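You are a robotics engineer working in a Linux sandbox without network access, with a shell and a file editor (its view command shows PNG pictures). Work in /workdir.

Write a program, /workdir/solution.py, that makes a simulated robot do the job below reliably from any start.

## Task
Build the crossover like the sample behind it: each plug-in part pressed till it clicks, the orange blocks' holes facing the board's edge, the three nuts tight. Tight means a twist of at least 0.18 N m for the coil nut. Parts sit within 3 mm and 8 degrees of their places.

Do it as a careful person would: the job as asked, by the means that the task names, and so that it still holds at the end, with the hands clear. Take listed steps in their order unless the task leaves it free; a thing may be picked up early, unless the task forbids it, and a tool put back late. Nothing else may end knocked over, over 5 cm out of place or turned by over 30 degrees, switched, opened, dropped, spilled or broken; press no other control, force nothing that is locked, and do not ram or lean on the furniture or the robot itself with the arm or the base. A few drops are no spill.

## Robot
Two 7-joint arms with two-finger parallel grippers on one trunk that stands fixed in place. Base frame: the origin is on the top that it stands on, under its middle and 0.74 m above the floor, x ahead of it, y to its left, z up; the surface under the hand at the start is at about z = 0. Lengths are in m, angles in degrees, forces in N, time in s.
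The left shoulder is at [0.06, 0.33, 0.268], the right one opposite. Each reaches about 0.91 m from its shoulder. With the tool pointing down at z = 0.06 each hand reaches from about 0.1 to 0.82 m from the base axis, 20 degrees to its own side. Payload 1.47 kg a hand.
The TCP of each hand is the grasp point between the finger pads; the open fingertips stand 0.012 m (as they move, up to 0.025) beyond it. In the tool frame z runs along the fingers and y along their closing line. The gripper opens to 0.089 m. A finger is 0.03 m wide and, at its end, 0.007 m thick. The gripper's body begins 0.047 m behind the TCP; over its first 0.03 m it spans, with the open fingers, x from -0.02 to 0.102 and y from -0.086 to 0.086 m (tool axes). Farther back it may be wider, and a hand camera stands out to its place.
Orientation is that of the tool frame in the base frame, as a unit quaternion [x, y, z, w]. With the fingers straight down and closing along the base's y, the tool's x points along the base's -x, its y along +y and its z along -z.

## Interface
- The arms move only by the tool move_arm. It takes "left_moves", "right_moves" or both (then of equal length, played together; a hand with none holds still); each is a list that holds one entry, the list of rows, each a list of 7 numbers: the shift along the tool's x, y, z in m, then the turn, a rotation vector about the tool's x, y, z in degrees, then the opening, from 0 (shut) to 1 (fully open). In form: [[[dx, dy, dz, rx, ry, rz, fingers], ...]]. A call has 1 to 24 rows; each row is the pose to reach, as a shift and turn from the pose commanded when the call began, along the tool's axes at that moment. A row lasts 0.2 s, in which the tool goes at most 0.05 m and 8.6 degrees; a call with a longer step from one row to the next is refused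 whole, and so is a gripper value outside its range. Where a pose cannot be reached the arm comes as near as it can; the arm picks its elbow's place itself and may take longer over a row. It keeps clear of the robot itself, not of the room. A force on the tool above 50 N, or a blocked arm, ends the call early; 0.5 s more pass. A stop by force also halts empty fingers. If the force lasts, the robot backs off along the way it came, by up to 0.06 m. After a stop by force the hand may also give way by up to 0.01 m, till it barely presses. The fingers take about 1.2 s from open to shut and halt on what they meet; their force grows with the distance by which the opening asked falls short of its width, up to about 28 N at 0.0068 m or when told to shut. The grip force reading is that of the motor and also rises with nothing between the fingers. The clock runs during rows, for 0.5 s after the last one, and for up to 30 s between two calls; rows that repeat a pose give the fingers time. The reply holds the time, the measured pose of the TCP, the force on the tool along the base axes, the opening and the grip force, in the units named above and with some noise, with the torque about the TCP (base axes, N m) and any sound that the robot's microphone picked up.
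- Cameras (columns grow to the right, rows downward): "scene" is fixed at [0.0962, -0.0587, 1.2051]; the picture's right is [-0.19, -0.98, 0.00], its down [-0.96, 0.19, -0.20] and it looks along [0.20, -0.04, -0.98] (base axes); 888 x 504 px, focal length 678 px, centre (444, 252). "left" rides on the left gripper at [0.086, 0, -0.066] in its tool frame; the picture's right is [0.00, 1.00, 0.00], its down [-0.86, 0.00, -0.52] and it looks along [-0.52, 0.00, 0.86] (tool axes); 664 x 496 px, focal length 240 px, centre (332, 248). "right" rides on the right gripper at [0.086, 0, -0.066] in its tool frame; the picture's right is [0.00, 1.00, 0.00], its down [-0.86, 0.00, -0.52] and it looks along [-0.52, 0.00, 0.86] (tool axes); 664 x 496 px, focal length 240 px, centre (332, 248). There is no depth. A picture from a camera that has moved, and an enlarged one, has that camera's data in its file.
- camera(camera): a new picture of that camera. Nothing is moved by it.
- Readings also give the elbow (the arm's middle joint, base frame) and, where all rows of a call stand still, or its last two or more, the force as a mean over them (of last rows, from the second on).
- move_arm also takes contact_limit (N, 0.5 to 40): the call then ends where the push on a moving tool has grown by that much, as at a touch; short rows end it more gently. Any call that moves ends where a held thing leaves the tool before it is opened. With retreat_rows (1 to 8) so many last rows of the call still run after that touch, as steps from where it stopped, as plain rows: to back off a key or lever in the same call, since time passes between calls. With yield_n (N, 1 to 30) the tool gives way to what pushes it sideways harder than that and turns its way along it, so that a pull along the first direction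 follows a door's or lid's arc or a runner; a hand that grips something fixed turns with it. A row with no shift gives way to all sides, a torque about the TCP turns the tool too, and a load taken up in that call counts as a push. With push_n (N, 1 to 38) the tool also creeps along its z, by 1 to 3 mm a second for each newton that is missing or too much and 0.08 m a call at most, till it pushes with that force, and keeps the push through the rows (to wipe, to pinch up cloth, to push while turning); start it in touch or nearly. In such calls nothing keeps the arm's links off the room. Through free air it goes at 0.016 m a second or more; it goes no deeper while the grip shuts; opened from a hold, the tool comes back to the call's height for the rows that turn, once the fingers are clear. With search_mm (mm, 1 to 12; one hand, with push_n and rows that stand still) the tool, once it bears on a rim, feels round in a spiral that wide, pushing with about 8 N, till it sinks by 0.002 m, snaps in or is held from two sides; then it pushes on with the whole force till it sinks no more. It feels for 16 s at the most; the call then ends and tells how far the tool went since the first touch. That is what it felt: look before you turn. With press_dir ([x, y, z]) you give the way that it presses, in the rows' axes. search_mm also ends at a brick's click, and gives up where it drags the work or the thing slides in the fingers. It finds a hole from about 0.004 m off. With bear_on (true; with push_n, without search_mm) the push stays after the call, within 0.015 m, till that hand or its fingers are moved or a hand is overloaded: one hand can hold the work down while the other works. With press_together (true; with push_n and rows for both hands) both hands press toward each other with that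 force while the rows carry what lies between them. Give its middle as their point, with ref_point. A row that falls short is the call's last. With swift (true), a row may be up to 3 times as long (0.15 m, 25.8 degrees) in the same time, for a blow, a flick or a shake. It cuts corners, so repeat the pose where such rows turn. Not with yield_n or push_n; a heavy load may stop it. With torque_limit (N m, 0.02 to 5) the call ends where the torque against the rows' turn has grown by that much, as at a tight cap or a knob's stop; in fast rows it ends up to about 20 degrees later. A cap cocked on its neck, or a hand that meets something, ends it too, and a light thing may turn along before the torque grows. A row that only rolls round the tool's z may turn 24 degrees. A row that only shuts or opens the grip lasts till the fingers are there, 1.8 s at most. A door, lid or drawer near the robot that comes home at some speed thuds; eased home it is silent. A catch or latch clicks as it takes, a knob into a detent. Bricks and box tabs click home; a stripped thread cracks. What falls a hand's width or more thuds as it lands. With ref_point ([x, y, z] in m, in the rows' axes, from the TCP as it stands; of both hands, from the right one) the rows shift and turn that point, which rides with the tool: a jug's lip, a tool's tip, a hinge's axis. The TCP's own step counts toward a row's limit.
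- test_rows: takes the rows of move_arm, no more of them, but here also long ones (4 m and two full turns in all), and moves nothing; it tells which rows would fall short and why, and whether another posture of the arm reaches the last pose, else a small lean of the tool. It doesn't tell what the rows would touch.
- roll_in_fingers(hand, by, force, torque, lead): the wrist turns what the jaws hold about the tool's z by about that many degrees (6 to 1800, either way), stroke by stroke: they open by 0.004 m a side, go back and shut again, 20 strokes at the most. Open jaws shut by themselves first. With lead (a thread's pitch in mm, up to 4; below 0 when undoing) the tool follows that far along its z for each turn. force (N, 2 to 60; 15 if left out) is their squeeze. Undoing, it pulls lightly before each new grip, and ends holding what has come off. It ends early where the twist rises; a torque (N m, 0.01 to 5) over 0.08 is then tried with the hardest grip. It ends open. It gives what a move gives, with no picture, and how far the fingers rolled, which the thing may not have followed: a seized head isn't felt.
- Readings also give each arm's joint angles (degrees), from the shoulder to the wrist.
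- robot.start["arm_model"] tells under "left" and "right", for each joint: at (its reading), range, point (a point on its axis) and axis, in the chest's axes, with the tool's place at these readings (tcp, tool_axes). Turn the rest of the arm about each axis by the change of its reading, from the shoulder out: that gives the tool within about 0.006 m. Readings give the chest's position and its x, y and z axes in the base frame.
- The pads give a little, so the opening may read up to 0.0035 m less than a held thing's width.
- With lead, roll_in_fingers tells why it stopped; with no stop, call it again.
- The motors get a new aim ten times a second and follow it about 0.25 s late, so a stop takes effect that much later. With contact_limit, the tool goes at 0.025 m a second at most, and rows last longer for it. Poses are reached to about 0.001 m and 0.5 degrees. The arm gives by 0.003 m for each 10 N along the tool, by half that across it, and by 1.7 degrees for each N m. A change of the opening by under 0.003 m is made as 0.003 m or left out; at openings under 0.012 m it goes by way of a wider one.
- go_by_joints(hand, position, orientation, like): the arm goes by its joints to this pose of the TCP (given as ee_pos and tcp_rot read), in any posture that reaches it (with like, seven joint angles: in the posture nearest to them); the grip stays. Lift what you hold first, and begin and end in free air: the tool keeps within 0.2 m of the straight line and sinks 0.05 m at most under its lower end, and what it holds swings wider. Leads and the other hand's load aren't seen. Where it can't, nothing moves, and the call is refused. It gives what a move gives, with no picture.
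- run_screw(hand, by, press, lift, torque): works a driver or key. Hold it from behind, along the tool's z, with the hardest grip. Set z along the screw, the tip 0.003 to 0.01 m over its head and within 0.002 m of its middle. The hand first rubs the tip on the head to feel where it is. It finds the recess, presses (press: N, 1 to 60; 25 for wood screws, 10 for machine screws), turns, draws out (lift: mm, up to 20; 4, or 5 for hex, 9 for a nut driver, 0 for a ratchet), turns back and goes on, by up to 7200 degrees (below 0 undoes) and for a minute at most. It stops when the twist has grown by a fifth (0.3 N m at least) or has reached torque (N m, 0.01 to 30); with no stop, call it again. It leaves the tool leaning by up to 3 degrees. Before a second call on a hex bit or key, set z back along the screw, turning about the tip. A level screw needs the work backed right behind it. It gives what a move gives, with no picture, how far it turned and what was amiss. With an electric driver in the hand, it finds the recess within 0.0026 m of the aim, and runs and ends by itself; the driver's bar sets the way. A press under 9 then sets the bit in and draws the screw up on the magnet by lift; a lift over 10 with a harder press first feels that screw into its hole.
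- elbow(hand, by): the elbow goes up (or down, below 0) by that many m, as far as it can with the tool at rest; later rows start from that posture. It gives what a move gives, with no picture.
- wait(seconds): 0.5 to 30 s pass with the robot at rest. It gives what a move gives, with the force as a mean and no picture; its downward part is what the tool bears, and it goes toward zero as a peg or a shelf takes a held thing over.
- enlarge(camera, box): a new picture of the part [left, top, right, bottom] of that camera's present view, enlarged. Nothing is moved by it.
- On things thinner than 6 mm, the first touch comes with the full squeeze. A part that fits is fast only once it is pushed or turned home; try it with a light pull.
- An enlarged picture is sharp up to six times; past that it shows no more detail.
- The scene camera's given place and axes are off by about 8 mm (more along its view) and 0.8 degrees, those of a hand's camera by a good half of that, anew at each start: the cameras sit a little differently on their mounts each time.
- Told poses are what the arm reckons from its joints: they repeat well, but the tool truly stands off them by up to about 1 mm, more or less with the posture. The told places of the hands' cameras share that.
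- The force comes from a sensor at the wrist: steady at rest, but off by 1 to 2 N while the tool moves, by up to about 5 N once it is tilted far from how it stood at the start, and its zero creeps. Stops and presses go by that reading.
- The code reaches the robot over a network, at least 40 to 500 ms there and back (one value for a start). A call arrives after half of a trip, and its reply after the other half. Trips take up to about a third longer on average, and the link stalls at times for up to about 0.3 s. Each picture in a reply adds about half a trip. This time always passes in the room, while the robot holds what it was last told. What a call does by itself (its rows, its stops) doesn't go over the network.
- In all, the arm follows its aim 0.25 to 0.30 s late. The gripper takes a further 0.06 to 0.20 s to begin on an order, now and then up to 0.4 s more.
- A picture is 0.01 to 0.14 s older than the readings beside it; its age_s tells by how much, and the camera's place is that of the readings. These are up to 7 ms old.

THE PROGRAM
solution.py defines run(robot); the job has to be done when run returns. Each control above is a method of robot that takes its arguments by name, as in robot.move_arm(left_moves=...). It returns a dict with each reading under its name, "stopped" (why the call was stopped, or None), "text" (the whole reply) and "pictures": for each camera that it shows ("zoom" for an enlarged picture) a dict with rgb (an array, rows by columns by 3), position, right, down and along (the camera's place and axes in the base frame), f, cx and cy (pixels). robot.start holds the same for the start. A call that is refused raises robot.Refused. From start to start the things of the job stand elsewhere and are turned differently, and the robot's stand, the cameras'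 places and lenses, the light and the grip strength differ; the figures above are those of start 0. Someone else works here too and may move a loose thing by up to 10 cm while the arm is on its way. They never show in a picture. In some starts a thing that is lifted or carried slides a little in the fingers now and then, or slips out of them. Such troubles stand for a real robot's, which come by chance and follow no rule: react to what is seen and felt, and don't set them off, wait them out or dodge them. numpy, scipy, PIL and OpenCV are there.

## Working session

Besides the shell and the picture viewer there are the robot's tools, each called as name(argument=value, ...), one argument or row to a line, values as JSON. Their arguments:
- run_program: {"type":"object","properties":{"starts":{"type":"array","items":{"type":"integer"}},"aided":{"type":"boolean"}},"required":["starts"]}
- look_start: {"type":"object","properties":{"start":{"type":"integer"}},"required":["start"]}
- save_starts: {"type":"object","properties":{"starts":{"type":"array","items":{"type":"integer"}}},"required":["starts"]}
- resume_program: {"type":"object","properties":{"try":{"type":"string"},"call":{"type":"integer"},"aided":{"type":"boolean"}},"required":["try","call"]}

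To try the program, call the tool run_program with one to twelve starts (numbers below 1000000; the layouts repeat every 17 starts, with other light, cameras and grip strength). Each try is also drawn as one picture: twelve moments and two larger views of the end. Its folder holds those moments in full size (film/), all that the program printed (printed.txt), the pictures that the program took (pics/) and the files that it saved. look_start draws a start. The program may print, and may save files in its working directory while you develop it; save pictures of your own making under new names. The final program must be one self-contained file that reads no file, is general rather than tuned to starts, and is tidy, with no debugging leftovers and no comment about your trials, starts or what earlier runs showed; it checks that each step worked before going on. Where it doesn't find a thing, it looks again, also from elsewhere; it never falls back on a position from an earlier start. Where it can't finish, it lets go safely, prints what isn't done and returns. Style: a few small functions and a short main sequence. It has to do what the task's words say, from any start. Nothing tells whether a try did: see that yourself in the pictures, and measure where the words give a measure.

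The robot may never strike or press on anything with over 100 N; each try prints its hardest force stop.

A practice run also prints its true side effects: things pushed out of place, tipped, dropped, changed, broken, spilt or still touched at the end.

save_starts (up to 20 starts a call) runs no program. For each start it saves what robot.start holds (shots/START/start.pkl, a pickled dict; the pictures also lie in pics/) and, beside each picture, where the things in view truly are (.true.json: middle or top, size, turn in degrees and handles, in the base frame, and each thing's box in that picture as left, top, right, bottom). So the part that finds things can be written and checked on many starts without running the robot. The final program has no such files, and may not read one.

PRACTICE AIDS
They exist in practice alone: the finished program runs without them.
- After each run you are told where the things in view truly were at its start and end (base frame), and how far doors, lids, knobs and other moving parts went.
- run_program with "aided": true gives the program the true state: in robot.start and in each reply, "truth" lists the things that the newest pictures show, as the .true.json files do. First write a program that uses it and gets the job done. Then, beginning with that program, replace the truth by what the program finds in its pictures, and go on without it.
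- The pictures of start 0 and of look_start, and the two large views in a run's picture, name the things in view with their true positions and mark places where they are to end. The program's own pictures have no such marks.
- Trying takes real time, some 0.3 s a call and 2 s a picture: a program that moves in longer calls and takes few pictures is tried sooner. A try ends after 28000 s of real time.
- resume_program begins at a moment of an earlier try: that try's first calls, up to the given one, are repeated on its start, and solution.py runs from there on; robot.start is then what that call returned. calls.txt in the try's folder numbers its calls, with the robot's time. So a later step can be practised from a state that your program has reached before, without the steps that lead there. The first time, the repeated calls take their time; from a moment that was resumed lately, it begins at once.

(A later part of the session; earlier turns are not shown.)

```bash
cd /workdir && cat src/a_geometry.py src/b_parts.py
```

```text
"""Assembles the loudspeaker crossover like the sample that stands behind it.

Lengths are in millimetres and angles in degrees; a pose is a 4x4 matrix in the base frame.
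"""
from dataclasses import dataclass, field
from itertools import islice, product

import cv2
import numpy as np
from numpy.linalg import inv, norm
from scipy.optimize import least_squares
from scipy.spatial.transform import Rotation


class Trouble(Exception):
    """A step did not work out: look again and try anew."""


# ---------------------------------------------------------------- geometry

def shift(x=0.0, y=0.0, z=0.0):
    pose = np.eye(4)
    pose[:3, 3] = x, y, z
    return pose


def turn(axis, degrees):
    """The turn about a coordinate axis; an array of angles gives a stack of poses."""
    i, j = {"x": (1, 2), "y": (2, 0), "z": (0, 1)}[axis]
    angle = np.radians(degrees)
    pose = np.zeros(np.shape(angle) + (4, 4)) + np.eye(4)
    pose[..., i, i] = pose[..., j, j] = np.cos(angle)
    pose[..., j, i], pose[..., i, j] = np.sin(angle), -np.sin(angle)
    return pose


def pose_of(position, rotation):
    pose = shift(*position)
    pose[:3, :3] = rotation.as_matrix()
    return pose


def nudge(six):
    """The pose for a shift and a rotation vector."""
    return pose_of(six[:3], Rotation.from_rotvec(six[3:], degrees=True))


def six_of(pose):
    return np.r_[pose[:3, 3], Rotation.from_matrix(pose[:3, :3]).as_rotvec(degrees=True)]


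def carry(pose, points):
    return np.asarray(points, float) @ pose[..., :3, :3].swapaxes(-1, -2) + pose[..., None, :3, 3]


def bearing(y, x):
    return np.degrees(np.arctan2(y, x))


def apart(a, b):
    """The level distance between two poses."""
    return norm(a[:2, 3] - b[:2, 3])


def pointing(yaw, tilt):
    """Fingers down, then the hand leaned towards `yaw`; a positive tilt raises the camera's side."""
    return turn("z", yaw) @ turn("y", 180 + tilt)


def prism(pose, length, width, top, rounding=0.0):
    """An obstacle that stands on the table: an upright box with rounded corners."""
    return [*pose[:2, 3], *pose[:2, 0], length / 2 - rounding, width / 2 - rounding, rounding, top]


def gap_to_prisms(points, prisms):
    x, y, cos, sin, half_x, half_y, rounding, top = np.transpose(prisms)
    dx, dy = points[..., :1] - x, points[..., 1:2] - y
    along = np.maximum(abs(dx * cos + dy * sin) - half_x, 0)
    across = np.maximum(abs(dy * cos - dx * sin) - half_y, 0)
    level = np.maximum(np.sqrt(along ** 2 + across ** 2) - rounding, 0)
    return np.sqrt((level ** 2 + np.maximum(points[..., 2:3] - top, 0) ** 2).min(-1))


def gap_between(balls, others):
    """The narrowest gap between two sets of balls (x, y, z, radius)."""
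    offset = balls[..., :, None, :] - others[..., None, :, :] * [1, 1, 1, -1]
    return (norm(offset[..., :3], axis=-1) - offset[..., 3]).min((-1, -2))


def carry_balls(pose, balls):
    centres = carry(pose, balls[:, :3])
    return np.concatenate([centres, np.zeros(centres.shape[:-1] + (1,)) + balls[:, 3:]], -1)


# ---------------------------------------------------------------- the parts and their seats

HALF_TURN = turn("z", [0, 180])
ANY_TURN = turn("z", np.arange(0, 360, 30))


@dataclass(eq=False)
class Kind:
    """A kind of part. Its frame: x along its length, y through its thickness, z from foot to top."""
    name: str
    colour: str
    size: tuple
    alike: np.ndarray  # the turns that leave it as it was
    marks: tuple = ()  # print, screws or holes: (middle, size, share of ink)
    rims: tuple = ()  # a round part's circles: (radius, height above its middle)

    def __post_init__(self):
        self.size = np.array(self.size, float)
        if self.rims:
            circle = turn("z", np.arange(0, 360, 7.5))[:, :3, 0]
            self.corners = np.vstack([radius * circle + [0, 0, z] for radius, z in self.rims])
        else:
            bevelled = self.size / 2 - 0.6 * (1 - np.eye(3))
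            self.corners = np.vstack([bevelled * signs for signs in product((-1, 1), repeat=3)])

    def extent(self, direction):
        """How far the part reaches from its middle along a direction in its own frame."""
        return (self.corners @ direction).max()

    def resting(self, x, y, turned):
        """Its pose on the table."""
        return shift(x, y, self.extent(-turned[2, :3])) @ turned

    def same_way(self, a, b):
        return np.einsum("ij,nij->n", a[:3, :3], (b @ self.alike)[:, :3, :3]).max() > 2.8

    def flips_needed(self, pose):
        """How many quarter turns it takes to stand the part on its foot."""
        return round(1 - (pose @ self.alike)[:, 2, 2].max())

    def obstacle(self, pose):
        """The prism that holds the part."""
        level = pose[:2, np.argmin(abs(pose[2, :3]))]
        frame = shift(*pose[:3, 3]) @ turn("z", bearing(level[1], level[0]))
        reach = abs(carry(inv(frame) @ pose, self.corners)).max(0)
        rounding = reach[:2].min() if self.rims and abs(pose[2, 2]) > 0.9 else 0
        return prism(frame, 2 * reach[0], 2 * reach[1], pose[2, 3] + reach[2], rounding)


def printed(name, colour, size, text_height, text_size):
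    marks = [((0, y, text_height), text_size, 0.25) for y in (-size[1] / 2, size[1] / 2)]
    return Kind(name, colour, size, HALF_TURN, marks)


def coil(name, width, height):
    return Kind(name, "coil", (width, width, height), np.r_[ANY_TURN, ANY_TURN @ turn("x", 180)],
                rims=[(width / 2, -height / 2), (width / 2, height / 2)])


BLOCK = Kind("terminal block", "orange", (24, 16, 22), turn("z", [0]),
             [((x, 2.5, 11), (3.5, 3, 0), 0.8) for x in (-6, 6)] + [((x, -8, 2.7), (4, 0, 5), 0.8) for x in (-6, 6)])
LINK = Kind("level link", "purple", (21, 13, 21), np.vstack([HALF_TURN @ turn("y", a) for a in (0, 90, 180, 270)]))
RESISTOR = printed("power resistor", "white", (48, 12, 19), 3.3, (34, 0, 3.5))
YELLOW_FILM = printed("yellow film capacitor", "yellow", (38, 18, 31), 9.7, (27, 0, 3.5))
RED_FILM = printed("red film capacitor", "red", (27, 14, 25), 6.6, (20, 0, 4.5))
CAN = Kind("round capacitor", "blue", (25, 25, 42), ANY_TURN, [((0, 0, 21), (11, 11, 0), 0.8)],
           [(11.7, -21), (12.5, -20), (12.5, 20), (11.7, 21)])
COILS = [coil("large coil", 58, 32), coil("medium coil", 48, 27), coil("small coil", 38, 22)]
NUT = Kind("coil nut", "yellow", (26, 26, 17), ANY_TURN, rims=[(8, -8.5), (12.9, -3.2), (12.9, 7.2)])
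KINDS = [BLOCK, LINK, RESISTOR, YELLOW_FILM, RED_FILM, CAN, *COILS, NUT]

# The board's frame: x from IN towards +3 dB, y towards the coils, z = 0 on its top face.
BOARD_SIZE, BOARD_TOP = (299.2, 189.5), 9.6
RIM_HEIGHT, RIM_WALL, SOCKET_PLAY = 6, 2.6, 0.6
LINK_SLOTS = [(42, -68), (80, -68), (118, -68)]
SOCKETS = ([(BLOCK, x, -70, 0) for x in (-122, -70, -18)] + [(LINK, x, y, 90) for x, y in LINK_SLOTS]
           + [(RESISTOR, 112, 10, 0), (RESISTOR, 112, -28, 0), (RED_FILM, 45, -12, 0), (YELLOW_FILM, -12, -12, 0),
              (CAN, -122, -12, 0), (CAN, -70, -12, 0)])
STUDS = list(zip(COILS, (-102, -8, 78), (55, 55, 55)))
STUD_OVER_COIL, NUT_DROP, THREAD_PITCH = 10.3, 4.3, 1.0
SAMPLE_ROW_HEIGHT = 55  # of the blocks on the sloping sample
SAMPLE_STEPS = [(-22, 75), (12, 122), (55, 172)]  # its height, from so far behind that row on


@dataclass(eq=False)
class Seat:
    """A place on the board and the part that belongs there."""
    kind: Kind
    pose: np.ndarray  # of the seated part, in the board's frame
    entry: float  # how far above that the part meets the rim or the stud
    needs: "Seat" = None
    filled: bool = False
    done: bool = False
    tries: int = 0


@dataclass(eq=False)
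class Part:
    """A loose part, as it was seen from `distance` away."""
    kind: Kind
    pose: np.ndarray
    distance: float = 0
    tries: int = 0


def make_seats(link_slot):
    seats = [Seat(kind, shift(x, y, kind.size[2] / 2) @ turn("z", yaw), RIM_HEIGHT)
             for kind, x, y, yaw in SOCKETS if kind is not LINK or (x, y) == link_slot]
    coils = [Seat(kind, shift(x, y, kind.size[2] / 2), kind.size[2] + STUD_OVER_COIL) for kind, x, y in STUDS]
    nuts = [Seat(NUT, seat.pose @ shift(z=(seat.kind.size[2] + NUT.size[2]) / 2), STUD_OVER_COIL, seat) for seat in coils]
    return seats + coils + nuts
```

```bash
cd /workdir && cat src/c_arm.py
```

```text
# ---------------------------------------------------------------- the arms

LINKS = [(0, 0, 0), (0, 0, 293), (52.5, 0, 0), (-77.5, 0, 342.5), (0, 0, 0), (-76, 0, 97), (0, 0, 150)]
LINK_BALLS = {
    1: [(0, 65, 0, 58), (0, 60, 70, 54), (0, 20, 135, 56), (0, 0, 195, 54)],
    2: [(0, 0, -50, 54), (35, 35, 0, 60)],
    3: [(0, -60, 0, 60), (-40, -65, 50, 56), (-77, -45, 95, 58), (-77, 0, 140, 52)],
    4: [(0, 0, -150, 50), (0, -45, -85, 36), (0, -62, -40, 40), (0, -45, 0, 48)],
    5: [(0, 0, 0, 46), (-50, 0, 0, 52), (-76, 0, 35, 48), (-76, 0, 80, 46)],
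}
SHOULDER_BALLS, WRIST_BALLS = 4, 7
BODY_BALLS = ([(x, y, -66, 21) for x in (-6, 17) for y in (-34, 0, 34)]
              + [(0, -17, -100, 40), (0, 17, -100, 40), (0, 0, -135, 44), (58, 0, -100, 20), (92, 0, -83, 25)]
              + [(-42, y, z, 18) for y in (-15, 15) for z in (-97, -112)])
FIXED_BALLS = ([(60, y, z, 42 + z / 20) for y in (-330, 330) for z in range(40, 300, 47)]
               + [(0, 0, 30, 50), (0, 0, 90, 45)])
FIXTURES = ([prism(shift(60, y), *size) for y in (-330, 330) for size in ((100, 100, 320, 50), (128, 128, 14, 64))]
            + [prism(shift(), 110, 110, 100, 55), prism(shift(-15), 180, 64, 190), prism(shift(), 50, 50, 2000, 25)])
FINGER_HALF_WIDTH = 16
FULL_OPENING = 89
PARKED = np.array([0, -14, 0, 74, 0, 120, 0.0])
JOINT_EFFORT = np.array([1, 1, 1, 1, 0.6, 0.6, 0.3])


def fingertips(opening):
    """How far the fingertips stand beyond the TCP."""
    return np.sqrt(55 ** 2 - (opening / 2 - 9) ** 2) - 29.7


def hand_balls(opening):
    finger = ([(x, 3.5, back, 3.5) for x in np.linspace(-13, 13, 5) for back in (3, 9)]
              + [(x, 6.5, back, 7) for x in (-10, 0, 10) for back in (17, 26, 35)]
              + [(0, 8, 46, 11), (0, 20, 60, 13), (0, 30, 74, 13)])
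    return np.array([(x, side * (opening / 2 + out), fingertips(opening) - back, radius)
                     for side in (-1, 1) for x, out, back, radius in finger] + BODY_BALLS)


class Arm:
    """One arm: its kinematics, its shape, and moves that are checked against the bench."""

    def __init__(self, cell, name):
        self.cell, self.name = cell, name
        model = cell.robot.start["arm_model"][name]
        self.shoulder = 1000 * (np.array(model["point"][0]) + cell.robot.start["chest position"])
        self.signs = np.where(np.arange(7) % 2, 1, np.sign(model["axis"][0][2]))
        self.limits = np.transpose(model["range"])
        self.mount, self.white = np.eye(4), None  # the camera's corrections
        self.trim = np.eye(4)  # makes the tool's pose agree with the latest picture
        self.load = np.empty((0, 4))

    def read(self, key):
        return np.array(self.cell.reading[f"{self.name}_{key}"])

    @property
    def tool(self):
        return pose_of(1000 * self.read("ee_pos"), Rotation.from_quat(self.read("tcp_rot"))) @ self.trim

    @property
    def joints(self):
        return self.read("joint angles") * self.signs

    @property
    def opening(self):
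        return 1000 * float(self.read("grip_width"))

    def frames(self, joints):
        """The seven joint frames and the tool's."""
        frame, frames = shift(*self.shoulder), []
        for j, link in enumerate(LINKS):
            frames.append(frame @ turn("zy"[j % 2], joints[..., j]))
            frame = frames[-1] @ shift(*link)
        return frames + [frame @ turn("z", 180)]

    def postures(self, tool):
        """Joint angles that reach a pose, solved in closed form for many angles of the last joint."""
        q7 = np.repeat(np.arange(-162, 163, 3.0), 2)
        wrist = tool @ turn("z", 180 - q7) @ shift(*-np.add(LINKS[5], LINKS[6]))
        reach = np.einsum("nij,ni->nj", wrist[:, :3, :3], wrist[:, :3, 3] - self.shoulder)
        upper, fore = np.add(LINKS[1], LINKS[2]), np.array(LINKS[3])
        with np.errstate(invalid="ignore"):
            bend = np.arccos(((reach ** 2).sum(1) - upper @ upper - fore @ fore) / (2 * norm(upper) * norm(fore)))
            q4 = np.degrees(bend) + bearing(upper[0], upper[2]) - bearing(fore[0], fore[2])
            span = turn("y", -q4)[:, :3, :3] @ upper + fore
            q5 = np.degrees(np.arcsin(-reach[:, 1] / span[:, 0]))
        q5[1::2] = 180 - q5[1::2]
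        q6 = bearing(span[:, 0] * np.cos(np.radians(q5)), span[:, 2]) - bearing(reach[:, 0], reach[:, 2])
        ball = wrist @ turn("y", -q6) @ turn("z", -q5) @ turn("y", -q4)
        q2 = bearing(np.hypot(ball[:, 0, 2], ball[:, 1, 2]), ball[:, 2, 2])
        joints = np.c_[bearing(ball[:, 1, 2], ball[:, 0, 2]), q2, bearing(ball[:, 2, 1], -ball[:, 2, 0]),
                       q4, q5, q6, q7]
        joints = np.r_[joints, joints * [1, -1, 1, 1, 1, 1, 1] + [180, 0, 180, 0, 0, 0, 0]]
        joints = (joints + 180) % 360 - 180
        return joints[self.allowed(joints)]

    def slack(self, joints):
        return np.minimum(joints - self.limits[0], self.limits[1] - joints).min(-1)

    def allowed(self, joints):
        """Off the joints' ends, with the elbow bent, and the wrist not high over the shoulder."""
        shoulder, elbow = joints[..., 1], joints[..., 3]
        return (self.slack(joints) > 10) & (elbow > 38) & (elbow < 166) & (shoulder > np.where(elbow > 135, -60, -35))

    def strain(self, joints):
        """How awkward a posture is: twisted, near a joint's end or far from the present one."""
        return (0.5 * abs(joints[:, 2]) + 0.4 * abs(joints[:, 4]) + 3 * np.maximum(30 - self.slack(joints), 0)
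                + 5 * np.maximum(joints[:, 3] - 150, 0) + 80 * (joints[:, 5] < 0)
                + 0.3 * abs(joints - self.joints) @ JOINT_EFFORT)

    def balls(self, joints, opening):
        """The links and the hand with its load as two sets of balls."""
        frames = self.frames(joints)
        mirror = np.array([1, self.signs[0], 1, 1])
        links = [carry_balls(frames[j], balls * mirror) for j, balls in LINK_BALLS.items()]
        return np.concatenate(links, -2), carry_balls(frames[7], np.r_[hand_balls(opening), self.load])

    def room(self, joints, opening, other_joints):
        """The narrowest gap between the arm and anything else, for each posture."""
        links, hand = self.balls(joints, opening)
        other_links, other_hand = self.other.balls(other_joints, self.other.opening)
        moving = np.concatenate([links[:, SHOULDER_BALLS:], hand], 1)
        bulk = moving[:, moving[0, :, 3] > 10]
        return np.min([self.cell.gap(moving), gap_between(bulk, np.r_[other_links, other_hand]) - 30,
                       gap_between(hand[:, hand[0, :, 3] > 5], links[:, :-WRIST_BALLS]) - 12], 0)

    @property
    def other(self):
        return next(arm for arm in self.cell.arms if arm is not self)

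    def posture_for(self, tool, opening, margin, rise=0):
        """(strain, joints) of the easiest free posture `rise` above a pose from which it sinks onto that pose."""
        if self.cell.gap(carry_balls(tool, hand_balls(opening))) < margin:
            return None
        low, high = self.postures(tool), self.postures(shift(z=rise) @ tool)
        if not len(low) or not len(high):
            return None
        high = high[np.argsort(self.strain(high))[::2][:24]]
        change = abs(high[:, None] - low).max(-1)
        room = np.minimum(self.room(high, opening, PARKED), self.room(low[change.argmin(1)], opening, PARKED))
        strain = self.strain(high) + 8 * np.maximum(margin + 6 - room, 0)
        strain[(room < margin) | (change.min(1) > 8 + rise / 3)] = np.inf
        return (strain.min(), high[strain.argmin()]) if np.isfinite(strain.min()) else None

    def way_is_free(self, start, goal):
        """Whether the straight way in joint space keeps a margin, which may shrink towards its ends."""
        way = np.linspace(start, goal, int(abs(goal - start) @ JOINT_EFFORT / 6) + 3)
        hand = self.balls(way, self.opening)[1]
        room = np.minimum(self.room(way, self.opening, self.other.joints), (hand[..., 2] - hand[..., 3]).min(1) - 40)
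        gone = np.r_[0, np.cumsum(norm(np.diff(self.frames(way)[7][:, :3, 3], axis=0), axis=1))]
        near_end = [min(room[i], 0) + 0.5 * max(room[i], 0) + 0.1 * abs(gone - gone[i]) for i in (0, -1)]
        return (room >= np.minimum(np.min(near_end, 0), 18) - 0.1).all()

    def route(self, goal, direct):
        """Postures that lead to the goal, found by growing a tree from either end."""
        if direct and self.way_is_free(self.joints, goal):
            return [goal]
        trees, random = ([[self.joints]], [[goal]]), self.cell.random
        for spread in np.linspace(4, 70, 250):
            share = 0.5 + random.uniform(-0.5, 0.5) * min(spread / 15, 1)
            detour = spread * random.normal([0, -0.4, 0, -0.3, 0, 0, 0], [0.6, 0.5, 0.3, 0.5, 0.3, 0.3, 0.6])
            detour[5] += detour[3] - detour[1]
            via = self.joints + share * (goal - self.joints) + detour
            if not self.allowed(via) or self.room(via[None], self.opening, self.other.joints) < 20:
                continue
            ways = [min(tree, key=lambda way: abs(way[-1] - via) @ JOINT_EFFORT) for tree in trees]
            free = [self.way_is_free(way[-1], via) for way in ways]
            if all(free):
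                return ways[0][1:] + [via] + ways[1][::-1]
            if any(free):
                trees[free.index(True)].append(ways[free.index(True)] + [via])
        raise Trouble("found no free way for the arm")

    def swing(self, goal, halvings=4):
        """A straight move in joint space; in short pieces where the tool strays from a line or leans far."""
        tools = self.frames(np.linspace(self.joints, goal, 15))[7]
        path, leans = tools[:, :3, 3], tools[:, 2, 2].max() > -0.55
        strays = norm(path - np.linspace(path[0], path[-1], 15), axis=1).max() > 150
        sags = path[:, 2].min() < min(path[0, 2], path[-1, 2]) - 35
        if (leans or strays or sags) and abs(goal - self.joints).max() > 28 and halvings:
            self.swing((self.joints + goal) / 2, halvings - 1)
            return self.swing(goal, halvings - 1)
        tool, self.trim = tools[-1], np.eye(4)
        reply = self.cell.call("go_by_joints", hand=self.name, position=(tool[:3, 3] / 1000).tolist(),
                               orientation=Rotation.from_matrix(tool[:3, :3]).as_quat().tolist(),
                               like=(goal * self.signs).tolist())
        if reply["stopped"]:
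            raise Trouble(reply["stopped"])

    def travel(self, goal):
        for attempt in range(4):
            try:
                for joints in self.route(goal, direct=not attempt):
                    self.swing(joints)
                return
            except self.cell.robot.Refused:
                continue
        raise Trouble("the arm refused every way")

    def park(self):
        if abs(self.joints - PARKED)[:6].max() > 12:
            self.travel(PARKED)

    def go(self, joints):
        self.other.park()
        self.cell.active = self
        self.travel(joints)

    def slide(self, target, opening, step=30, **options):
        """A short straight move; an opening of 0 holds on with the full grip."""
        move = six_of(inv(self.tool) @ target)
        count = int(max(norm(move[:3]) / step, norm(move[3:]) / 6)) + 1
        return self.rows([move * (k + 1) / count for k in range(count)], opening, **options)

    def rows(self, moves, opening, **options):
        rows = [[*(move[:3] / 1000), *move[3:], min(opening / FULL_OPENING, 1)] for move in moves]
        return self.cell.call("move_arm", **{f"{self.name}_moves": [np.array(rows).tolist()]}, **options)

    def grip(self, opening):
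        return self.rows([np.zeros(6)] * 2, opening)
```

```bash
cd /workdir && cat src/d_vision.py
```

```text
# ---------------------------------------------------------------- vision

CAMERA_MOUNT = shift(86, 0, -66) @ turn("y", -31.2) @ turn("z", 90)
HUES = {"red": (-2, 10), "orange": (20, 12), "yellow": (47, 14), "green": (150, 35), "blue": (226, 16),
        "purple": (268, 24), "white": (45, 0), "coil": (45, 0)}
PLAN_CORNER, PLAN_STEP, PLAN_SHAPE = np.array([-200, -1000]), 1.5, (1340, 740)
COMPASS = turn("z", np.arange(0, 360, 15))[:, :2, 0]
RESTS = [np.eye(4), turn("x", 90), turn("y", 90)]
ON_TABLE, ANY_WAY = np.eye(6)[[0, 1, 5]], np.eye(6)


def disc(diameter):
    return cv2.getStructuringElement(cv2.MORPH_ELLIPSE, (int(diameter) | 1,) * 2)


def opened(mask, diameter):
    return cv2.morphologyEx(mask.astype(np.uint8), cv2.MORPH_OPEN, disc(diameter))


def sample_at(image, pixels):
    pixels = np.float32(pixels)
    return cv2.remap(np.float32(image), pixels[..., 0], pixels[..., 1], cv2.INTER_LINEAR, borderValue=(np.nan,) * 3)


def chroma(rgb):
    """Hue and saturation as one complex number."""
    return (rgb @ np.exp(2j * np.pi / 3 * np.arange(3)).astype(np.complex64)) / (rgb.max(-1) + 0.08)


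class View:
    """A picture from a hand's camera, with the table's grey as its white."""

    def __init__(self, arm, picture):
        self.arm, self.raw, self.focal = arm, picture["rgb"], picture["f"]
        self.centre = np.array([picture["cx"], picture["cy"]]) - 0.5
        axes = np.transpose([picture["right"], picture["down"], picture["along"]])
        self.told = pose_of(1000 * np.array(picture["position"]), Rotation.from_matrix(axes))
        self.balls = np.vstack([part for each in arm.cell.arms for part in each.balls(each.joints, each.opening)]
                               + [FIXED_BALLS])

    @property
    def pose(self):
        return self.told @ self.arm.mount

    @property
    def eye(self):
        return self.pose[:3, 3]

    @property
    def rgb(self):
        return cv2.GaussianBlur(np.float32(self.raw / self.arm.white), (0, 0), 0.7)

    def pixels(self, points):
        seen = carry(inv(self.pose), points)
        return seen[..., :2] / np.maximum(seen[..., 2:], 1) * self.focal + self.centre

    def dropped(self, points, z=0.0):
        """Where the lines of sight through these points meet a level."""
        return self.eye[:2] + (points - self.eye)[..., :2] * (self.eye[2] - z) / (self.eye[2] - points[..., 2:])

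    def unhidden(self):
        """The pixels that the robot itself does not cover."""
        mask = np.ones(self.raw.shape[:2], np.uint8)
        mask[int(self.centre[1] + 0.74 * self.focal):] = 0
        for ball in self.balls:
            ray = ball[:3] - self.eye
            if ray @ self.pose[:3, 2] > 1.3 * ball[3] + 20 and (ball[3] < 15 or norm(ray) > 130):
                across = np.linalg.svd(ray[None])[2][1:]
                ring = self.pixels(ball[:3] + (1.1 * ball[3] + 1) * COMPASS @ across)
                cv2.fillConvexPoly(mask, np.int32(ring), 0)
        return mask

    def likeness(self, colour):
        """From 0 on the table and the board to 1 on things of this colour."""
        if colour == "green":
            green = self.rgb @ np.float32([-1, 1, 0])
            return green / np.maximum(cv2.blur(cv2.dilate(green, disc(25)), (25, 25)), 0.35 * np.percentile(green, 97))
        tint = (chroma(self.rgb) * np.exp(-1j * np.radians(HUES[colour][0]))).real
        if HUES[colour][1]:
            return np.clip(tint / 0.35, 0, 1)
        return np.clip(cv2.GaussianBlur(tint, (0, 0), 1.2) / 0.11, -1, 1.3)


class Plan:
    """A view laid flat on the table's plane."""

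    def __init__(self, view):
        self.view = view
        grid = shift(*PLAN_CORNER) @ np.diag([PLAN_STEP, PLAN_STEP, 1, 1])
        lens = np.array([[view.focal, 0, view.centre[0]], [0, view.focal, view.centre[1]], [0, 0, 1]])
        warp = lens @ (inv(view.pose) @ grid)[:3, [0, 1, 3]]
        self.rgb, unhidden = [cv2.warpPerspective(image, warp, PLAN_SHAPE[::-1], flags=cv2.INTER_LINEAR | cv2.WARP_INVERSE_MAP)
                              for image in (view.rgb, np.float32(view.unhidden()))]
        y, x = np.ogrid[:PLAN_SHAPE[0], :PLAN_SHAPE[1]]
        spot = self.cells(view.eye[:2])
        near = np.hypot(x - spot[0], y - spot[1]) * PLAN_STEP < 1.9 * view.eye[2]
        self.seen = (unhidden > 0.99) & near & (warp[2, 0] * x + warp[2, 1] * y + warp[2, 2] > 0)
        self.chroma = chroma(self.rgb)
        self.grey = self.seen & (abs(self.chroma) < 0.16)
        warmth = (self.chroma * np.exp(-1j * np.radians(HUES["white"][0]))).real
        usual = cv2.medianBlur(np.uint8(128 + 500 * np.where(self.grey, warmth, 0)), 75) / 500 - 0.256
        self.pale = self.seen & (cv2.blur(warmth, (3, 3)) - usual > 0.045) & (abs(self.chroma) < 0.3)
        self.table = self.grey & ~self.pale & (self.rgb[..., 1] > 0.55)

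    @staticmethod
    def cells(points):
        return (points - PLAN_CORNER) / PLAN_STEP

    def mask(self, colour):
        if colour == "white":
            return self.pale
        if colour == "coil":
            return self.pale | self.mask("orange") | self.mask("yellow")
        hue, spread = HUES[colour]
        off = np.angle(self.chroma * np.exp(-1j * np.radians(hue)), deg=True)
        return self.seen & (abs(off) < spread) & (abs(self.chroma) > (0.15 if colour == "green" else 0.27))

    def blobs(self, colour, smallest, largest):
        """The convex outlines of this colour's patches between two widths."""
        contours, _ = cv2.findContours(opened(self.mask(colour), 3), cv2.RETR_LIST, cv2.CHAIN_APPROX_SIMPLE)
        hulls = [cv2.convexHull(contour)[:, 0] * PLAN_STEP + PLAN_CORNER for contour in contours
                 if cv2.contourArea(contour, oriented=True) < -0.3 * (smallest / PLAN_STEP) ** 2]
        return [hull for hull in hulls if smallest < np.ptp(hull, axis=0).max() < largest]

    def share(self, mask, points):
        return np.nan_to_num(sample_at(mask[..., None].view(np.uint8), self.cells(points)[None])).mean()

    def parts(self):
        """The loose parts that show whole, with the table around them."""
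        found = []
        for colour in {kind.colour for kind in KINDS}:
            for hull in self.blobs(colour, 12, 130):
                middle, reach = hull.mean(0), (hull @ COMPASS.T).argmax(0)
                ring = hull[reach] + 6 * COMPASS
                if self.share(self.grey, ring) < 0.45 or self.share(self.seen, ring) < 0.8:
                    continue
                if colour == "coil" and self.share(self.pale, (hull[reach] + middle) / 2) < 0.4:
                    continue
                misfit, kind, pose = min(((misfit, kind, pose) for kind in KINDS if kind.colour == colour
                                          for misfit, pose in self.guesses(kind, hull)), key=lambda guess: guess[0])
                distance = norm(self.view.eye - pose[:3, 3])
                if misfit < 1 + distance / 300:
                    found.append((misfit + 0.6 * (colour == "white"), Part(kind, pose, distance)))
        parts = []
        for _, part in sorted(found, key=lambda entry: entry[0]):
            if all(apart(part.pose, other.pose) > 0.4 * (part.kind.size[1] + other.kind.size[1]) for other in parts):
                parts.append(part)
        return parts

    def guesses(self, kind, hull):
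        """(misfit, pose) of the best match of a kind's outline with a patch, for each way that it may rest."""
        ray = np.r_[hull.mean(0), 0] - self.view.eye
        for rest in RESTS[:2 if kind.rims else 3]:
            pose = kind.resting(0, 0, rest)
            spot = self.view.eye + ray * (1 - pose[2, 3] / self.view.eye[2])
            poses = shift(*spot[:2]) @ turn("z", np.arange(0, 180, 6)) @ pose
            miss = (hull @ COMPASS.T).max(0) - (self.view.dropped(carry(poses, kind.corners)) @ COMPASS.T).max(1)
            offset = miss @ COMPASS * 2 / len(COMPASS)
            miss -= offset @ COMPASS.T + np.clip(miss.mean(1, keepdims=True), -1.5, 0.5)
            misfit = np.sqrt((miss ** 2).mean(1))
            best = misfit.argmin()
            yield misfit[best], shift(*offset[best] * (1 - pose[2, 3] / self.view.eye[2])) @ poses[best]

    def link_slot(self):
        """The slot that the sample's link is in, judged from the row of blocks beside it, and that row's frame."""
        blocks, links = [[self.view.dropped(np.r_[cv2.minAreaRect(np.float32(hull))[0], 0], SAMPLE_ROW_HEIGHT)
                          for hull in self.blobs(colour, 12, 80)] for colour in ("orange", "purple")]
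        for first, last, link in product(blocks, blocks, links):
            length = norm(last - first)
            if 88 < length < 122 and min(norm(block - (first + last) / 2) for block in blocks) < 7:
                row = shift(*first) @ turn("z", bearing(*(last - first)[::-1]))
                along, across, _ = carry(inv(row), [[*link, 0]])[0] * 104 / length
                for slot in LINK_SLOTS:
                    if abs(along - 122 - slot[0]) < 14 and abs(across) < 15:
                        return slot, row @ shift(122)
        return None


def balance_white(view):
    """Takes the table's grey in a picture of the bench's middle as that camera's white."""
    view.arm.white = np.median(view.raw.reshape(-1, 3), 0).mean() * np.ones(3)
    left, top = Plan.cells(np.array([100, -350])).astype(int)
    right, bottom = Plan.cells(np.array([500, 350])).astype(int)
    for _ in range(3):
        plan = Plan(view)
        view.arm.white *= np.median(plan.rgb[top:bottom, left:right][plan.grey[top:bottom, left:right]], 0)


def part_outline(kind):
    """A function that gives a part's silhouette, as short strokes, from where the eye is in the part's frame."""
    def strokes(eye):
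        sight = kind.corners - eye
        across = np.linalg.svd(eye[None])[2][1:]
        across[1] *= np.sign(np.cross(*across) @ -eye)
        flat = np.float32(sight @ across.T / (sight @ -eye)[:, None] * (eye @ eye))
        order = cv2.convexHull(flat, returnPoints=False)[:, 0]
        order = np.r_[order, order[0]]
        run = np.r_[0, np.cumsum(norm(np.diff(flat[order], axis=0), axis=1))]
        stops = np.linspace(0, run[-1] - 0.1, 90)[:, None] + [0, 0.1]
        return np.stack([np.interp(stops, run, axis) for axis in kind.corners[order].T], -1)
    return strokes


def board_outline(eye):
    """The board's edge, sockets and printed rings as strokes that all have green on the same side."""
    def loop(place, half, is_round, green_inside, low, high, raised_inside):
        if is_round:
            outward = COMPASS
            points = outward * half[0]
        else:
            steps = np.linspace(-0.7, 0.7, 6 if half[0] < 50 else 40)
            outward = np.repeat(COMPASS[::6], len(steps), 0)
            points = (outward + np.tile(steps, 4)[:, None] * outward[:, ::-1]) * half
        points, outward = points @ place[:2, :2].T + place[:2, 3], outward @ place[:2, :2].T
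        wall_shows = (((eye[:2] - points) * outward).sum(1) > 0) == raised_inside
        start = np.c_[points, np.where(wall_shows, low, high)]
        return np.stack([start, start + np.c_[outward[:, ::-1] * [0.1, -0.1], 0 * wall_shows] * (1 if green_inside else -1)], 1)

    loops = [loop(np.eye(4), np.divide(BOARD_SIZE, 2), False, True, -1.6, 0, True)]
    for kind, x, y, yaw in SOCKETS:
        place, half = shift(x, y) @ turn("z", yaw), kind.size[:2] / 2 + SOCKET_PLAY
        loops += [loop(place, half, kind.rims, True, 0, RIM_HEIGHT, False),
                  loop(place, half + RIM_WALL, kind.rims, False, 0, RIM_HEIGHT, True)]
    for kind, x, y in STUDS:
        loops += [loop(shift(x, y), kind.size / 2 + out, True, out < 2, 0, 0, True) for out in (0.6, 2.8)]
    return np.vstack(loops)


def fit_edges(view, likeness, outline, pose, freedoms, reaches):
    """Moves a pose till its outline lies on the picture's edges; gives it and the share of the outline that does."""
    for reach in reaches:
        strokes = outline((inv(pose) @ view.pose)[:3, 3])
        start, end = view.pixels(carry(pose, strokes)).swapaxes(0, 1)
        normal = (end - start)[:, ::-1] * [1, -1] / (norm(end - start, axis=1, keepdims=True) + 1e-9)
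        scale = view.focal / norm(pose[:3, 3] - view.eye)
        blur = max(1, 0.4 * scale)
        steps = np.arange(-1, 1.001, blur / 3 / (reach * scale + 2 * blur)) * (reach * scale + 2 * blur)
        profile = sample_at(likeness, start[:, None] + normal[:, None] * steps[:, None])
        shown = np.isfinite(profile).all(1)
        fall = np.nan_to_num(profile[:, :-6] - profile[:, 6:])
        peak = fall.argmax(1)
        weight = np.maximum(fall - 0.6 * fall.max(1, keepdims=True), 0) * (abs(np.arange(fall.shape[1]) - peak[:, None]) < 6)
        target = start + normal * (weight @ steps[3:-3] / (weight.sum(1) + 1e-9))[:, None]
        use = shown & (fall.max(1) > 0.2)
        if use.sum() < 20:
            return pose, 0.0

        def moved(amounts):
            centre = shift(*pose[:3, 3])
            return centre @ nudge(amounts @ freedoms) @ inv(centre) @ pose

        def misses(amounts):
            off = view.pixels(carry(moved(amounts), strokes[use, 0])) - target[use]
            return np.r_[(off * normal[use]).sum(1) / scale, 0.02 * amounts]

        fit = least_squares(misses, np.zeros(len(freedoms)), loss="cauchy", f_scale=max(reach / 4, 0.3), max_nfev=12)
        pose = moved(fit.x)
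    return pose, np.exp(-(fit.fun[:use.sum()] / max(0.6, 1 / scale)) ** 2).sum() / shown.sum()


def marks_agree(view, kind, pose):
    """Above zero where the marks that should show on a part so placed do show, below zero where they don't."""
    rgb, likeness, score = view.rgb, view.likeness(kind.colour), 0.0
    spread = np.random.default_rng(0).uniform(-0.5, 0.5, (1, 400, 3))
    for middle, size, share in kind.marks:
        flat = np.equal(size, 0)
        sight = (inv(pose) @ view.pose)[:3, 3] - middle
        if sight @ (flat * np.sign(middle)) > 0.22 * norm(sight):
            mark = view.pixels(carry(pose, middle + spread * size))
            face = view.pixels(carry(pose, np.where(flat, middle, 0.7 * spread * kind.size)))
            ink = sample_at(rgb, mark).max(-1) < 0.72 * np.percentile(sample_at(rgb, face).max(-1), 70)
            if kind.colour != "white":
                ink |= sample_at(likeness, mark) < 0.55
            score += np.clip(2.5 * ink.mean() / share - 1, -1, 1)
    return score


def fit_part(view, kind, pose, reaches=(5, 2.5, 1.2), freedoms=ON_TABLE):
    return fit_edges(view, view.likeness(kind.colour), part_outline(kind), pose, freedoms, reaches)


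def likely_poses(plan, zoom, part):
    """(evidence, pose) for each way that a part may lie, from its outline and its marks."""
    kind, spot, poses = part.kind, plan.view.dropped(part.pose[:3, 3]), []
    patch = min(plan.blobs(kind.colour, 12, 130), key=lambda hull: norm(hull.mean(0) - spot), default=None)
    if patch is None or norm(patch.mean(0) - spot) > 25:
        return []
    for (_, guess), yaw, over in product(plan.guesses(kind, patch), (0, 90, 180, 270), (0, 180)):
        turned = turn("z", yaw) @ shift(*-guess[:3, 3]) @ guess @ turn("y" if abs(guess[2, 0]) > 0.5 else "x", over)
        if not any(kind.same_way(turned, pose) for pose in poses):
            poses.append(kind.resting(*guess[:2, 3], turned))
    fits = [fit_part(zoom, kind, pose) for pose in poses]
    return [(10 * score + marks_agree(zoom, kind, pose), pose) for pose, score in fits if score > 0.55]


def find_board(plan):
    """The board's pose from a picture that shows most of it, or None."""
    view, fits = plan.view, []
    for hull in plan.blobs("green", 150, 420):
        middle, sides, angle = cv2.minAreaRect(np.float32(view.dropped(np.c_[hull, 0 * hull[:, 0]], BOARD_TOP)))
        if abs(np.sort(sides)[::-1] - BOARD_SIZE).max() < 25:
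            for yaw in angle + 90 * (sides[1] > sides[0]) + np.array([0, 180]):
                guess = shift(*middle, BOARD_TOP) @ turn("z", yaw)
                fits.append(fit_edges(view, view.likeness("green"), board_outline, guess, ANY_WAY, (10, 5, 2.5, 1.5)))
    fits.sort(key=lambda fit: -fit[1])
    return fits[0][0] if fits and fits[0][1] > max(0.3, 1.4 * fits[1][1]) else None


def levelled(pose, z):
    return shift(*pose[:2, 3], z) @ turn("z", bearing(pose[1, 0], pose[0, 0]))


def calibrate(arm, sightings):
    """Corrects the camera's mount so that its (view, board pose) sightings agree; gives that pose, or None."""
    points = np.array([(x, y, 0) for x in (-110, 0, 110) for y in (-70, 70)])
    seen = [view.pixels(carry(pose, points)) for view, pose in sightings]
    start = levelled(sightings[-1][1], BOARD_TOP)

    def misses(guess):
        arm.mount, board = nudge(guess[:6]), start @ nudge(guess[6:] @ ON_TABLE)
        off = [view.pixels(carry(board, points)) - pixels for (view, _), pixels in zip(sightings, seen)]
        return np.r_[np.ravel(off), guess[:6] * [0.3, 0.3, 0.3, 3, 3, 3]]

    best = least_squares(misses, np.zeros(9), loss="soft_l1").x
    if abs(misses(best)[:-6]).max() > 3:
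        arm.mount = np.eye(4)
        return None
    return start @ nudge(best[6:] @ ON_TABLE)
```

```bash
cd /workdir && cat src/e_cell.py
```

```text
# ---------------------------------------------------------------- the bench

COARSE = 4  # cells of a plan to one of the map of tall things
TALL = 280


class Cell:
    """What is known of the bench, kept up to date from the hands' pictures."""

    def __init__(self, robot):
        self.robot, self.reading = robot, robot.start
        self.random = np.random.default_rng(0)
        self.arms = [Arm(self, name) for name in ("left", "right")]
        self.active = self.board = self.sample = self.taken = None
        self.parts, self.seats, self.sample_sightings = [], [], []
        self.seen, self.floor = np.zeros((2, *PLAN_SHAPE), bool)[:, ::COARSE, ::COARSE]
        self.grid = np.dstack([*np.indices(self.seen.shape)[::-1] * PLAN_STEP * COARSE + PLAN_CORNER[:, None, None],
                               0 * self.seen])
        hands = np.vstack([arm.balls(arm.joints, arm.opening)[1] for arm in self.arms])
        self.walls = np.array([670, max(540, hands[:, 1].max() + 50), max(540, -hands[:, 1].min() + 50)])
        self.update_map()

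    def call(self, control, **arguments):
        reply = getattr(self.robot, control)(**arguments)
        if "clock" in reply:
            self.reading = reply
        return reply

    def built(self):
        """The prisms of the sample and of the board with all that is on it."""
        prisms = []
        if self.sample is not None:
            prisms += [prism(self.sample @ shift(y=(front + 235) / 2), 330, 235 - front, top) for front, top in SAMPLE_STEPS]
        if self.board is not None:
            prisms.append(prism(self.board, *BOARD_SIZE, BOARD_TOP))
            prisms += [prism(self.board @ shift(x, y) @ turn("z", yaw), *kind.size[:2] + 6, BOARD_TOP + RIM_HEIGHT - 1)
                       for kind, x, y, yaw in SOCKETS]
            prisms += [prism(self.board @ shift(x, y), 6, 6, BOARD_TOP + kind.size[2] + STUD_OVER_COIL, 3)
                       for kind, x, y in STUDS]
            prisms += [seat.kind.obstacle(self.board @ seat.pose) for seat in self.seats if seat.filled]
        return prisms

    def update_obstacles(self):
        back, left, right = self.walls + 1000
        walls = [prism(shift(*middle), 2000, 2000, 2000) for middle in ((back, 0), (400, left), (400, -right))]
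        loose = [part.kind.obstacle(part.pose) for part in self.parts if part is not self.taken]
        self.prisms = np.array(FIXTURES + self.built() + walls + loose)

    def update_map(self):
        """Whatever is wide and has never shown as table is taken to be tall."""
        modelled = gap_to_prisms(self.grid, FIXTURES + self.built()[:4]) < 25
        tall = opened(~self.floor & ~modelled & (self.seen | (self.grid[..., 0] > 450)), 70 / PLAN_STEP / COARSE)
        self.clearance = cv2.distanceTransform(1 - tall, cv2.DIST_L2, 5) * PLAN_STEP * COARSE
        for part in self.parts:
            self.walls = np.maximum(self.walls, part.pose[[0, 1, 1], 3] * [1, 1, -1] + [110, 200, 200])
        self.update_obstacles()

    def mapped(self, layer, points):
        column, row = np.moveaxis(np.rint(Plan.cells(points[..., :2]) / COARSE).astype(int), -1, 0)
        return layer[row.clip(0, layer.shape[0] - 1), column.clip(0, layer.shape[1] - 1)]

    def distance(self, points):
        """From each point to the nearest obstacle."""
        tall = np.hypot(self.mapped(self.clearance, points), np.maximum(points[..., 2] - TALL, 0))
        return np.minimum(gap_to_prisms(points, self.prisms), tall)

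    def gap(self, balls):
        """The narrowest gap between a set of balls and the bench; the fingers may come close to the table."""
        return (np.minimum(self.distance(balls), balls[..., 2] + 3) - balls[..., 3]).min(-1)

    def picture(self, arm, point=None):
        """A picture with the arm at rest: the whole view, or what lies round a point, enlarged."""
        self.call("wait", seconds=0.5)
        if point is None:
            view = View(arm, self.call("camera", camera=arm.name)["pictures"][arm.name])
        else:
            lens = self.robot.start["pictures"][arm.name]
            x, y, depth = carry(inv(arm.tool @ CAMERA_MOUNT @ arm.mount), [point])[0]
            size = np.array(lens["rgb"].shape[1::-1])
            half = size * min(70 * lens["f"] / depth / size[0], 0.45)
            middle = np.clip(np.array([x, y]) * lens["f"] / depth + [lens["cx"], lens["cy"]], half, size - half)
            box = np.r_[middle - half, middle + half].astype(int).tolist()
            view = View(arm, self.call("enlarge", camera=arm.name, box=box)["pictures"]["zoom"])
        arm.trim = arm.trim @ inv(arm.tool) @ view.told @ inv(CAMERA_MOUNT)
        return view

    def observe(self, arm):
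        """Takes a picture and learns from it where the table is free, and where the sample and the parts are."""
        view = self.picture(arm)
        if arm.white is None:
            balance_white(view)
        plan = Plan(view)
        self.seen |= plan.seen[::COARSE, ::COARSE]
        self.floor |= plan.table[::COARSE, ::COARSE]
        if len(self.sample_sightings) < 7 and (sighting := plan.link_slot()):
            self.sample_sightings.append(sighting)
            frames = np.array([frame for _, frame in self.sample_sightings])
            self.sample = levelled(np.median(frames, 0), 0)
        if self.sample is not None and self.board is not None:
            self.update_parts(plan)
        self.update_map()
        return plan

    def update_parts(self, plan):
        eye = plan.view.eye
        for part in list(self.parts):
            footprint = plan.view.dropped(part.pose[:3, 3]) + 4 * COMPASS
            if norm(eye - part.pose[:3, 3]) < 1.3 * part.distance and plan.share(plan.table, footprint) > 0.95:
                self.parts.remove(part)
        for part in plan.parts():
            if gap_to_prisms(np.linspace(part.pose[:3, 3], eye, 40), self.built()).min() == 0:
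                continue
            known = min(self.parts, key=lambda known: apart(known.pose, part.pose), default=None)
            if known is None or apart(known.pose, part.pose) > 0.5 * min(known.kind.size[1], part.kind.size[1]) + 6:
                self.parts.append(part)
            elif part.distance < 1.1 * known.distance:
                known.kind, known.pose, known.distance = part.kind, part.pose, part.distance

    def look_at(self, point, distance, arms=None, yaws=range(0, 360, 45), tilts=(10, 25, -10, 40)):
        """Brings a hand's camera to where it sees a point, looking along one of the yaws; gives that arm, or None."""
        for tilt in tilts:
            options = []
            for arm, yaw in product(arms or self.arms, yaws):
                camera = pointing(yaw, tilt) @ CAMERA_MOUNT
                tool = shift(*point - distance * camera[:3, 2] - camera[:3, 3]) @ pointing(yaw, tilt)
                sight = point - np.outer(np.linspace(0.2, 0.8, 9) * distance, camera[:3, 2])
                if gap_to_prisms(sight, FIXTURES + self.built()).min() > 10 and (found := arm.posture_for(tool, 60, 10)):
                    if gap_between(np.c_[sight, np.full(9, 10)], arm.balls(found[1], 60)[0]) > 0:
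                        options.append((found[0] + 50 * (arm is not self.active), arm, found[1]))
            for _, arm, joints in sorted(options, key=lambda option: option[0])[:2]:
                try:
                    arm.go(joints)
                    return arm
                except Trouble:
                    continue
        return None

    def fit_board(self, view, reaches):
        """The board's pose as one picture has it, or None if the board is not where it was."""
        likeness, shown = view.likeness("green"), view.unhidden()
        for seat in self.seats:
            if seat.filled:
                outline = view.pixels(carry(self.board @ seat.pose, seat.kind.corners))
                cv2.fillConvexPoly(shown, cv2.convexHull(np.int32(outline)), 0)
        pose, score = fit_edges(view, np.where(shown, likeness, np.nan), board_outline, self.board, ANY_WAY, reaches)
        if score < 0.35 or abs(pose[2, 3] - BOARD_TOP) > 4 or pose[2, 2] < 0.999:
            return None
        self.board = levelled(pose, BOARD_TOP)
        self.update_obstacles()
        return pose


def find_the_board(cell, arms=None):
    """Looks over the bench till the board shows."""
    for x, y in product((270, 200, 340), (0, 180, -180)):
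        if arm := cell.look_at(np.array([x, y, 0.0]), 430, arms, tilts=(25, 10)):
            if (pose := find_board(cell.observe(arm))) is not None:
                cell.board = levelled(pose, BOARD_TOP)
                return cell.update_map()
    raise Trouble("the board is nowhere to be seen")


def calibrate_on_board(cell, arm):
    """Shows the board to a hand's camera from four sides."""
    for _ in range(3):
        find_the_board(cell, [arm])
        sightings = []
        for yaw in (0, 90, 180, 270):
            if cell.look_at(cell.board[:3, 3], 230, [arm], (yaw - 20, yaw, yaw + 20), (10, 25, 0, 40)):
                plan = cell.observe(arm)
                if (pose := find_board(plan)) is not None:
                    sightings.append((plan.view, pose))
        if len(sightings) >= 3 and (board := calibrate(arm, sightings)) is not None:
            cell.board = board
            return cell.update_map()
    raise Trouble("could not calibrate a camera")


def sweep(cell, points, distance, arms=None):
    for x, y in points:
        if arm := cell.look_at(np.array([x, y, 0.0]), distance, arms, tilts=(15, 0, -15, 30)):
            cell.observe(arm)


def survey(cell):
    """Calibrates both cameras, reads the sample and maps the bench."""
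    for arm, side in zip(cell.arms, (1, -1)):
        arm.grip(FULL_OPENING)
        calibrate_on_board(cell, arm)
        for x, y in product((500, 440), cell.board[1, 3] + side * np.array([0, 150, -150])):
            if len(cell.sample_sightings) < 3:
                sweep(cell, [(x, y)], 380, [arm])
        sweep(cell, [(150, side * 150), (170, side * 520), (470, side * 520), (430, cell.board[1, 3] + side * 220)], 380, [arm])
    slots = [slot for slot, _ in cell.sample_sightings]
    if not slots:
        raise Trouble("could not read the sample")
    cell.seats = make_seats(max(slots, key=slots.count))


def inspect(cell, part):
    """Looks at a part from nearby, from more sides if need be, till it is clear how it lies."""
    kind, totals, tried = part.kind, [], []
    for _ in range(4):
        diagonal = bearing(*np.array(kind.obstacle(part.pose))[[3, 2]]) + 45
        arm = None
        for yaws in (np.arange(0, 360, 90), np.arange(22.5, 360, 45)):
            fresh = [yaw for yaw in diagonal + yaws if all(np.cos(np.radians(yaw - old)) < 0.8 for old in tried)]
            arm = arm or cell.look_at(part.pose[:3, 3], 200, None, fresh, (0, -15, 15, 35))
        if arm is None:
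            break
        tried.append(bearing(*-arm.tool[[1, 0], 0]))
        plan = cell.observe(arm)
        if part not in cell.parts or part.kind is not kind:
            raise Trouble(f"the {kind.name} is no longer there")
        poses = likely_poses(plan, cell.picture(arm, part.pose[:3, 3]), part)
        if poses:
            floor = min((total for total, _ in totals), default=0)
            totals = sorted(((evidence + max((total for total, old in totals if kind.same_way(old, pose)), default=floor), pose)
                             for evidence, pose in poses), key=lambda entry: -entry[0])
            best, part.pose = totals[0]
            if all(best - total > 0.75 for total, pose in totals if not kind.same_way(pose, part.pose)):
                break
    if not totals:
        cell.parts.remove(part)
        raise Trouble(f"found no {kind.name} where one seemed to be")
    part.distance = 200
    cell.parts = [other for other in cell.parts if other is part or apart(other.pose, part.pose) > kind.size[1] / 2 + 5]
```

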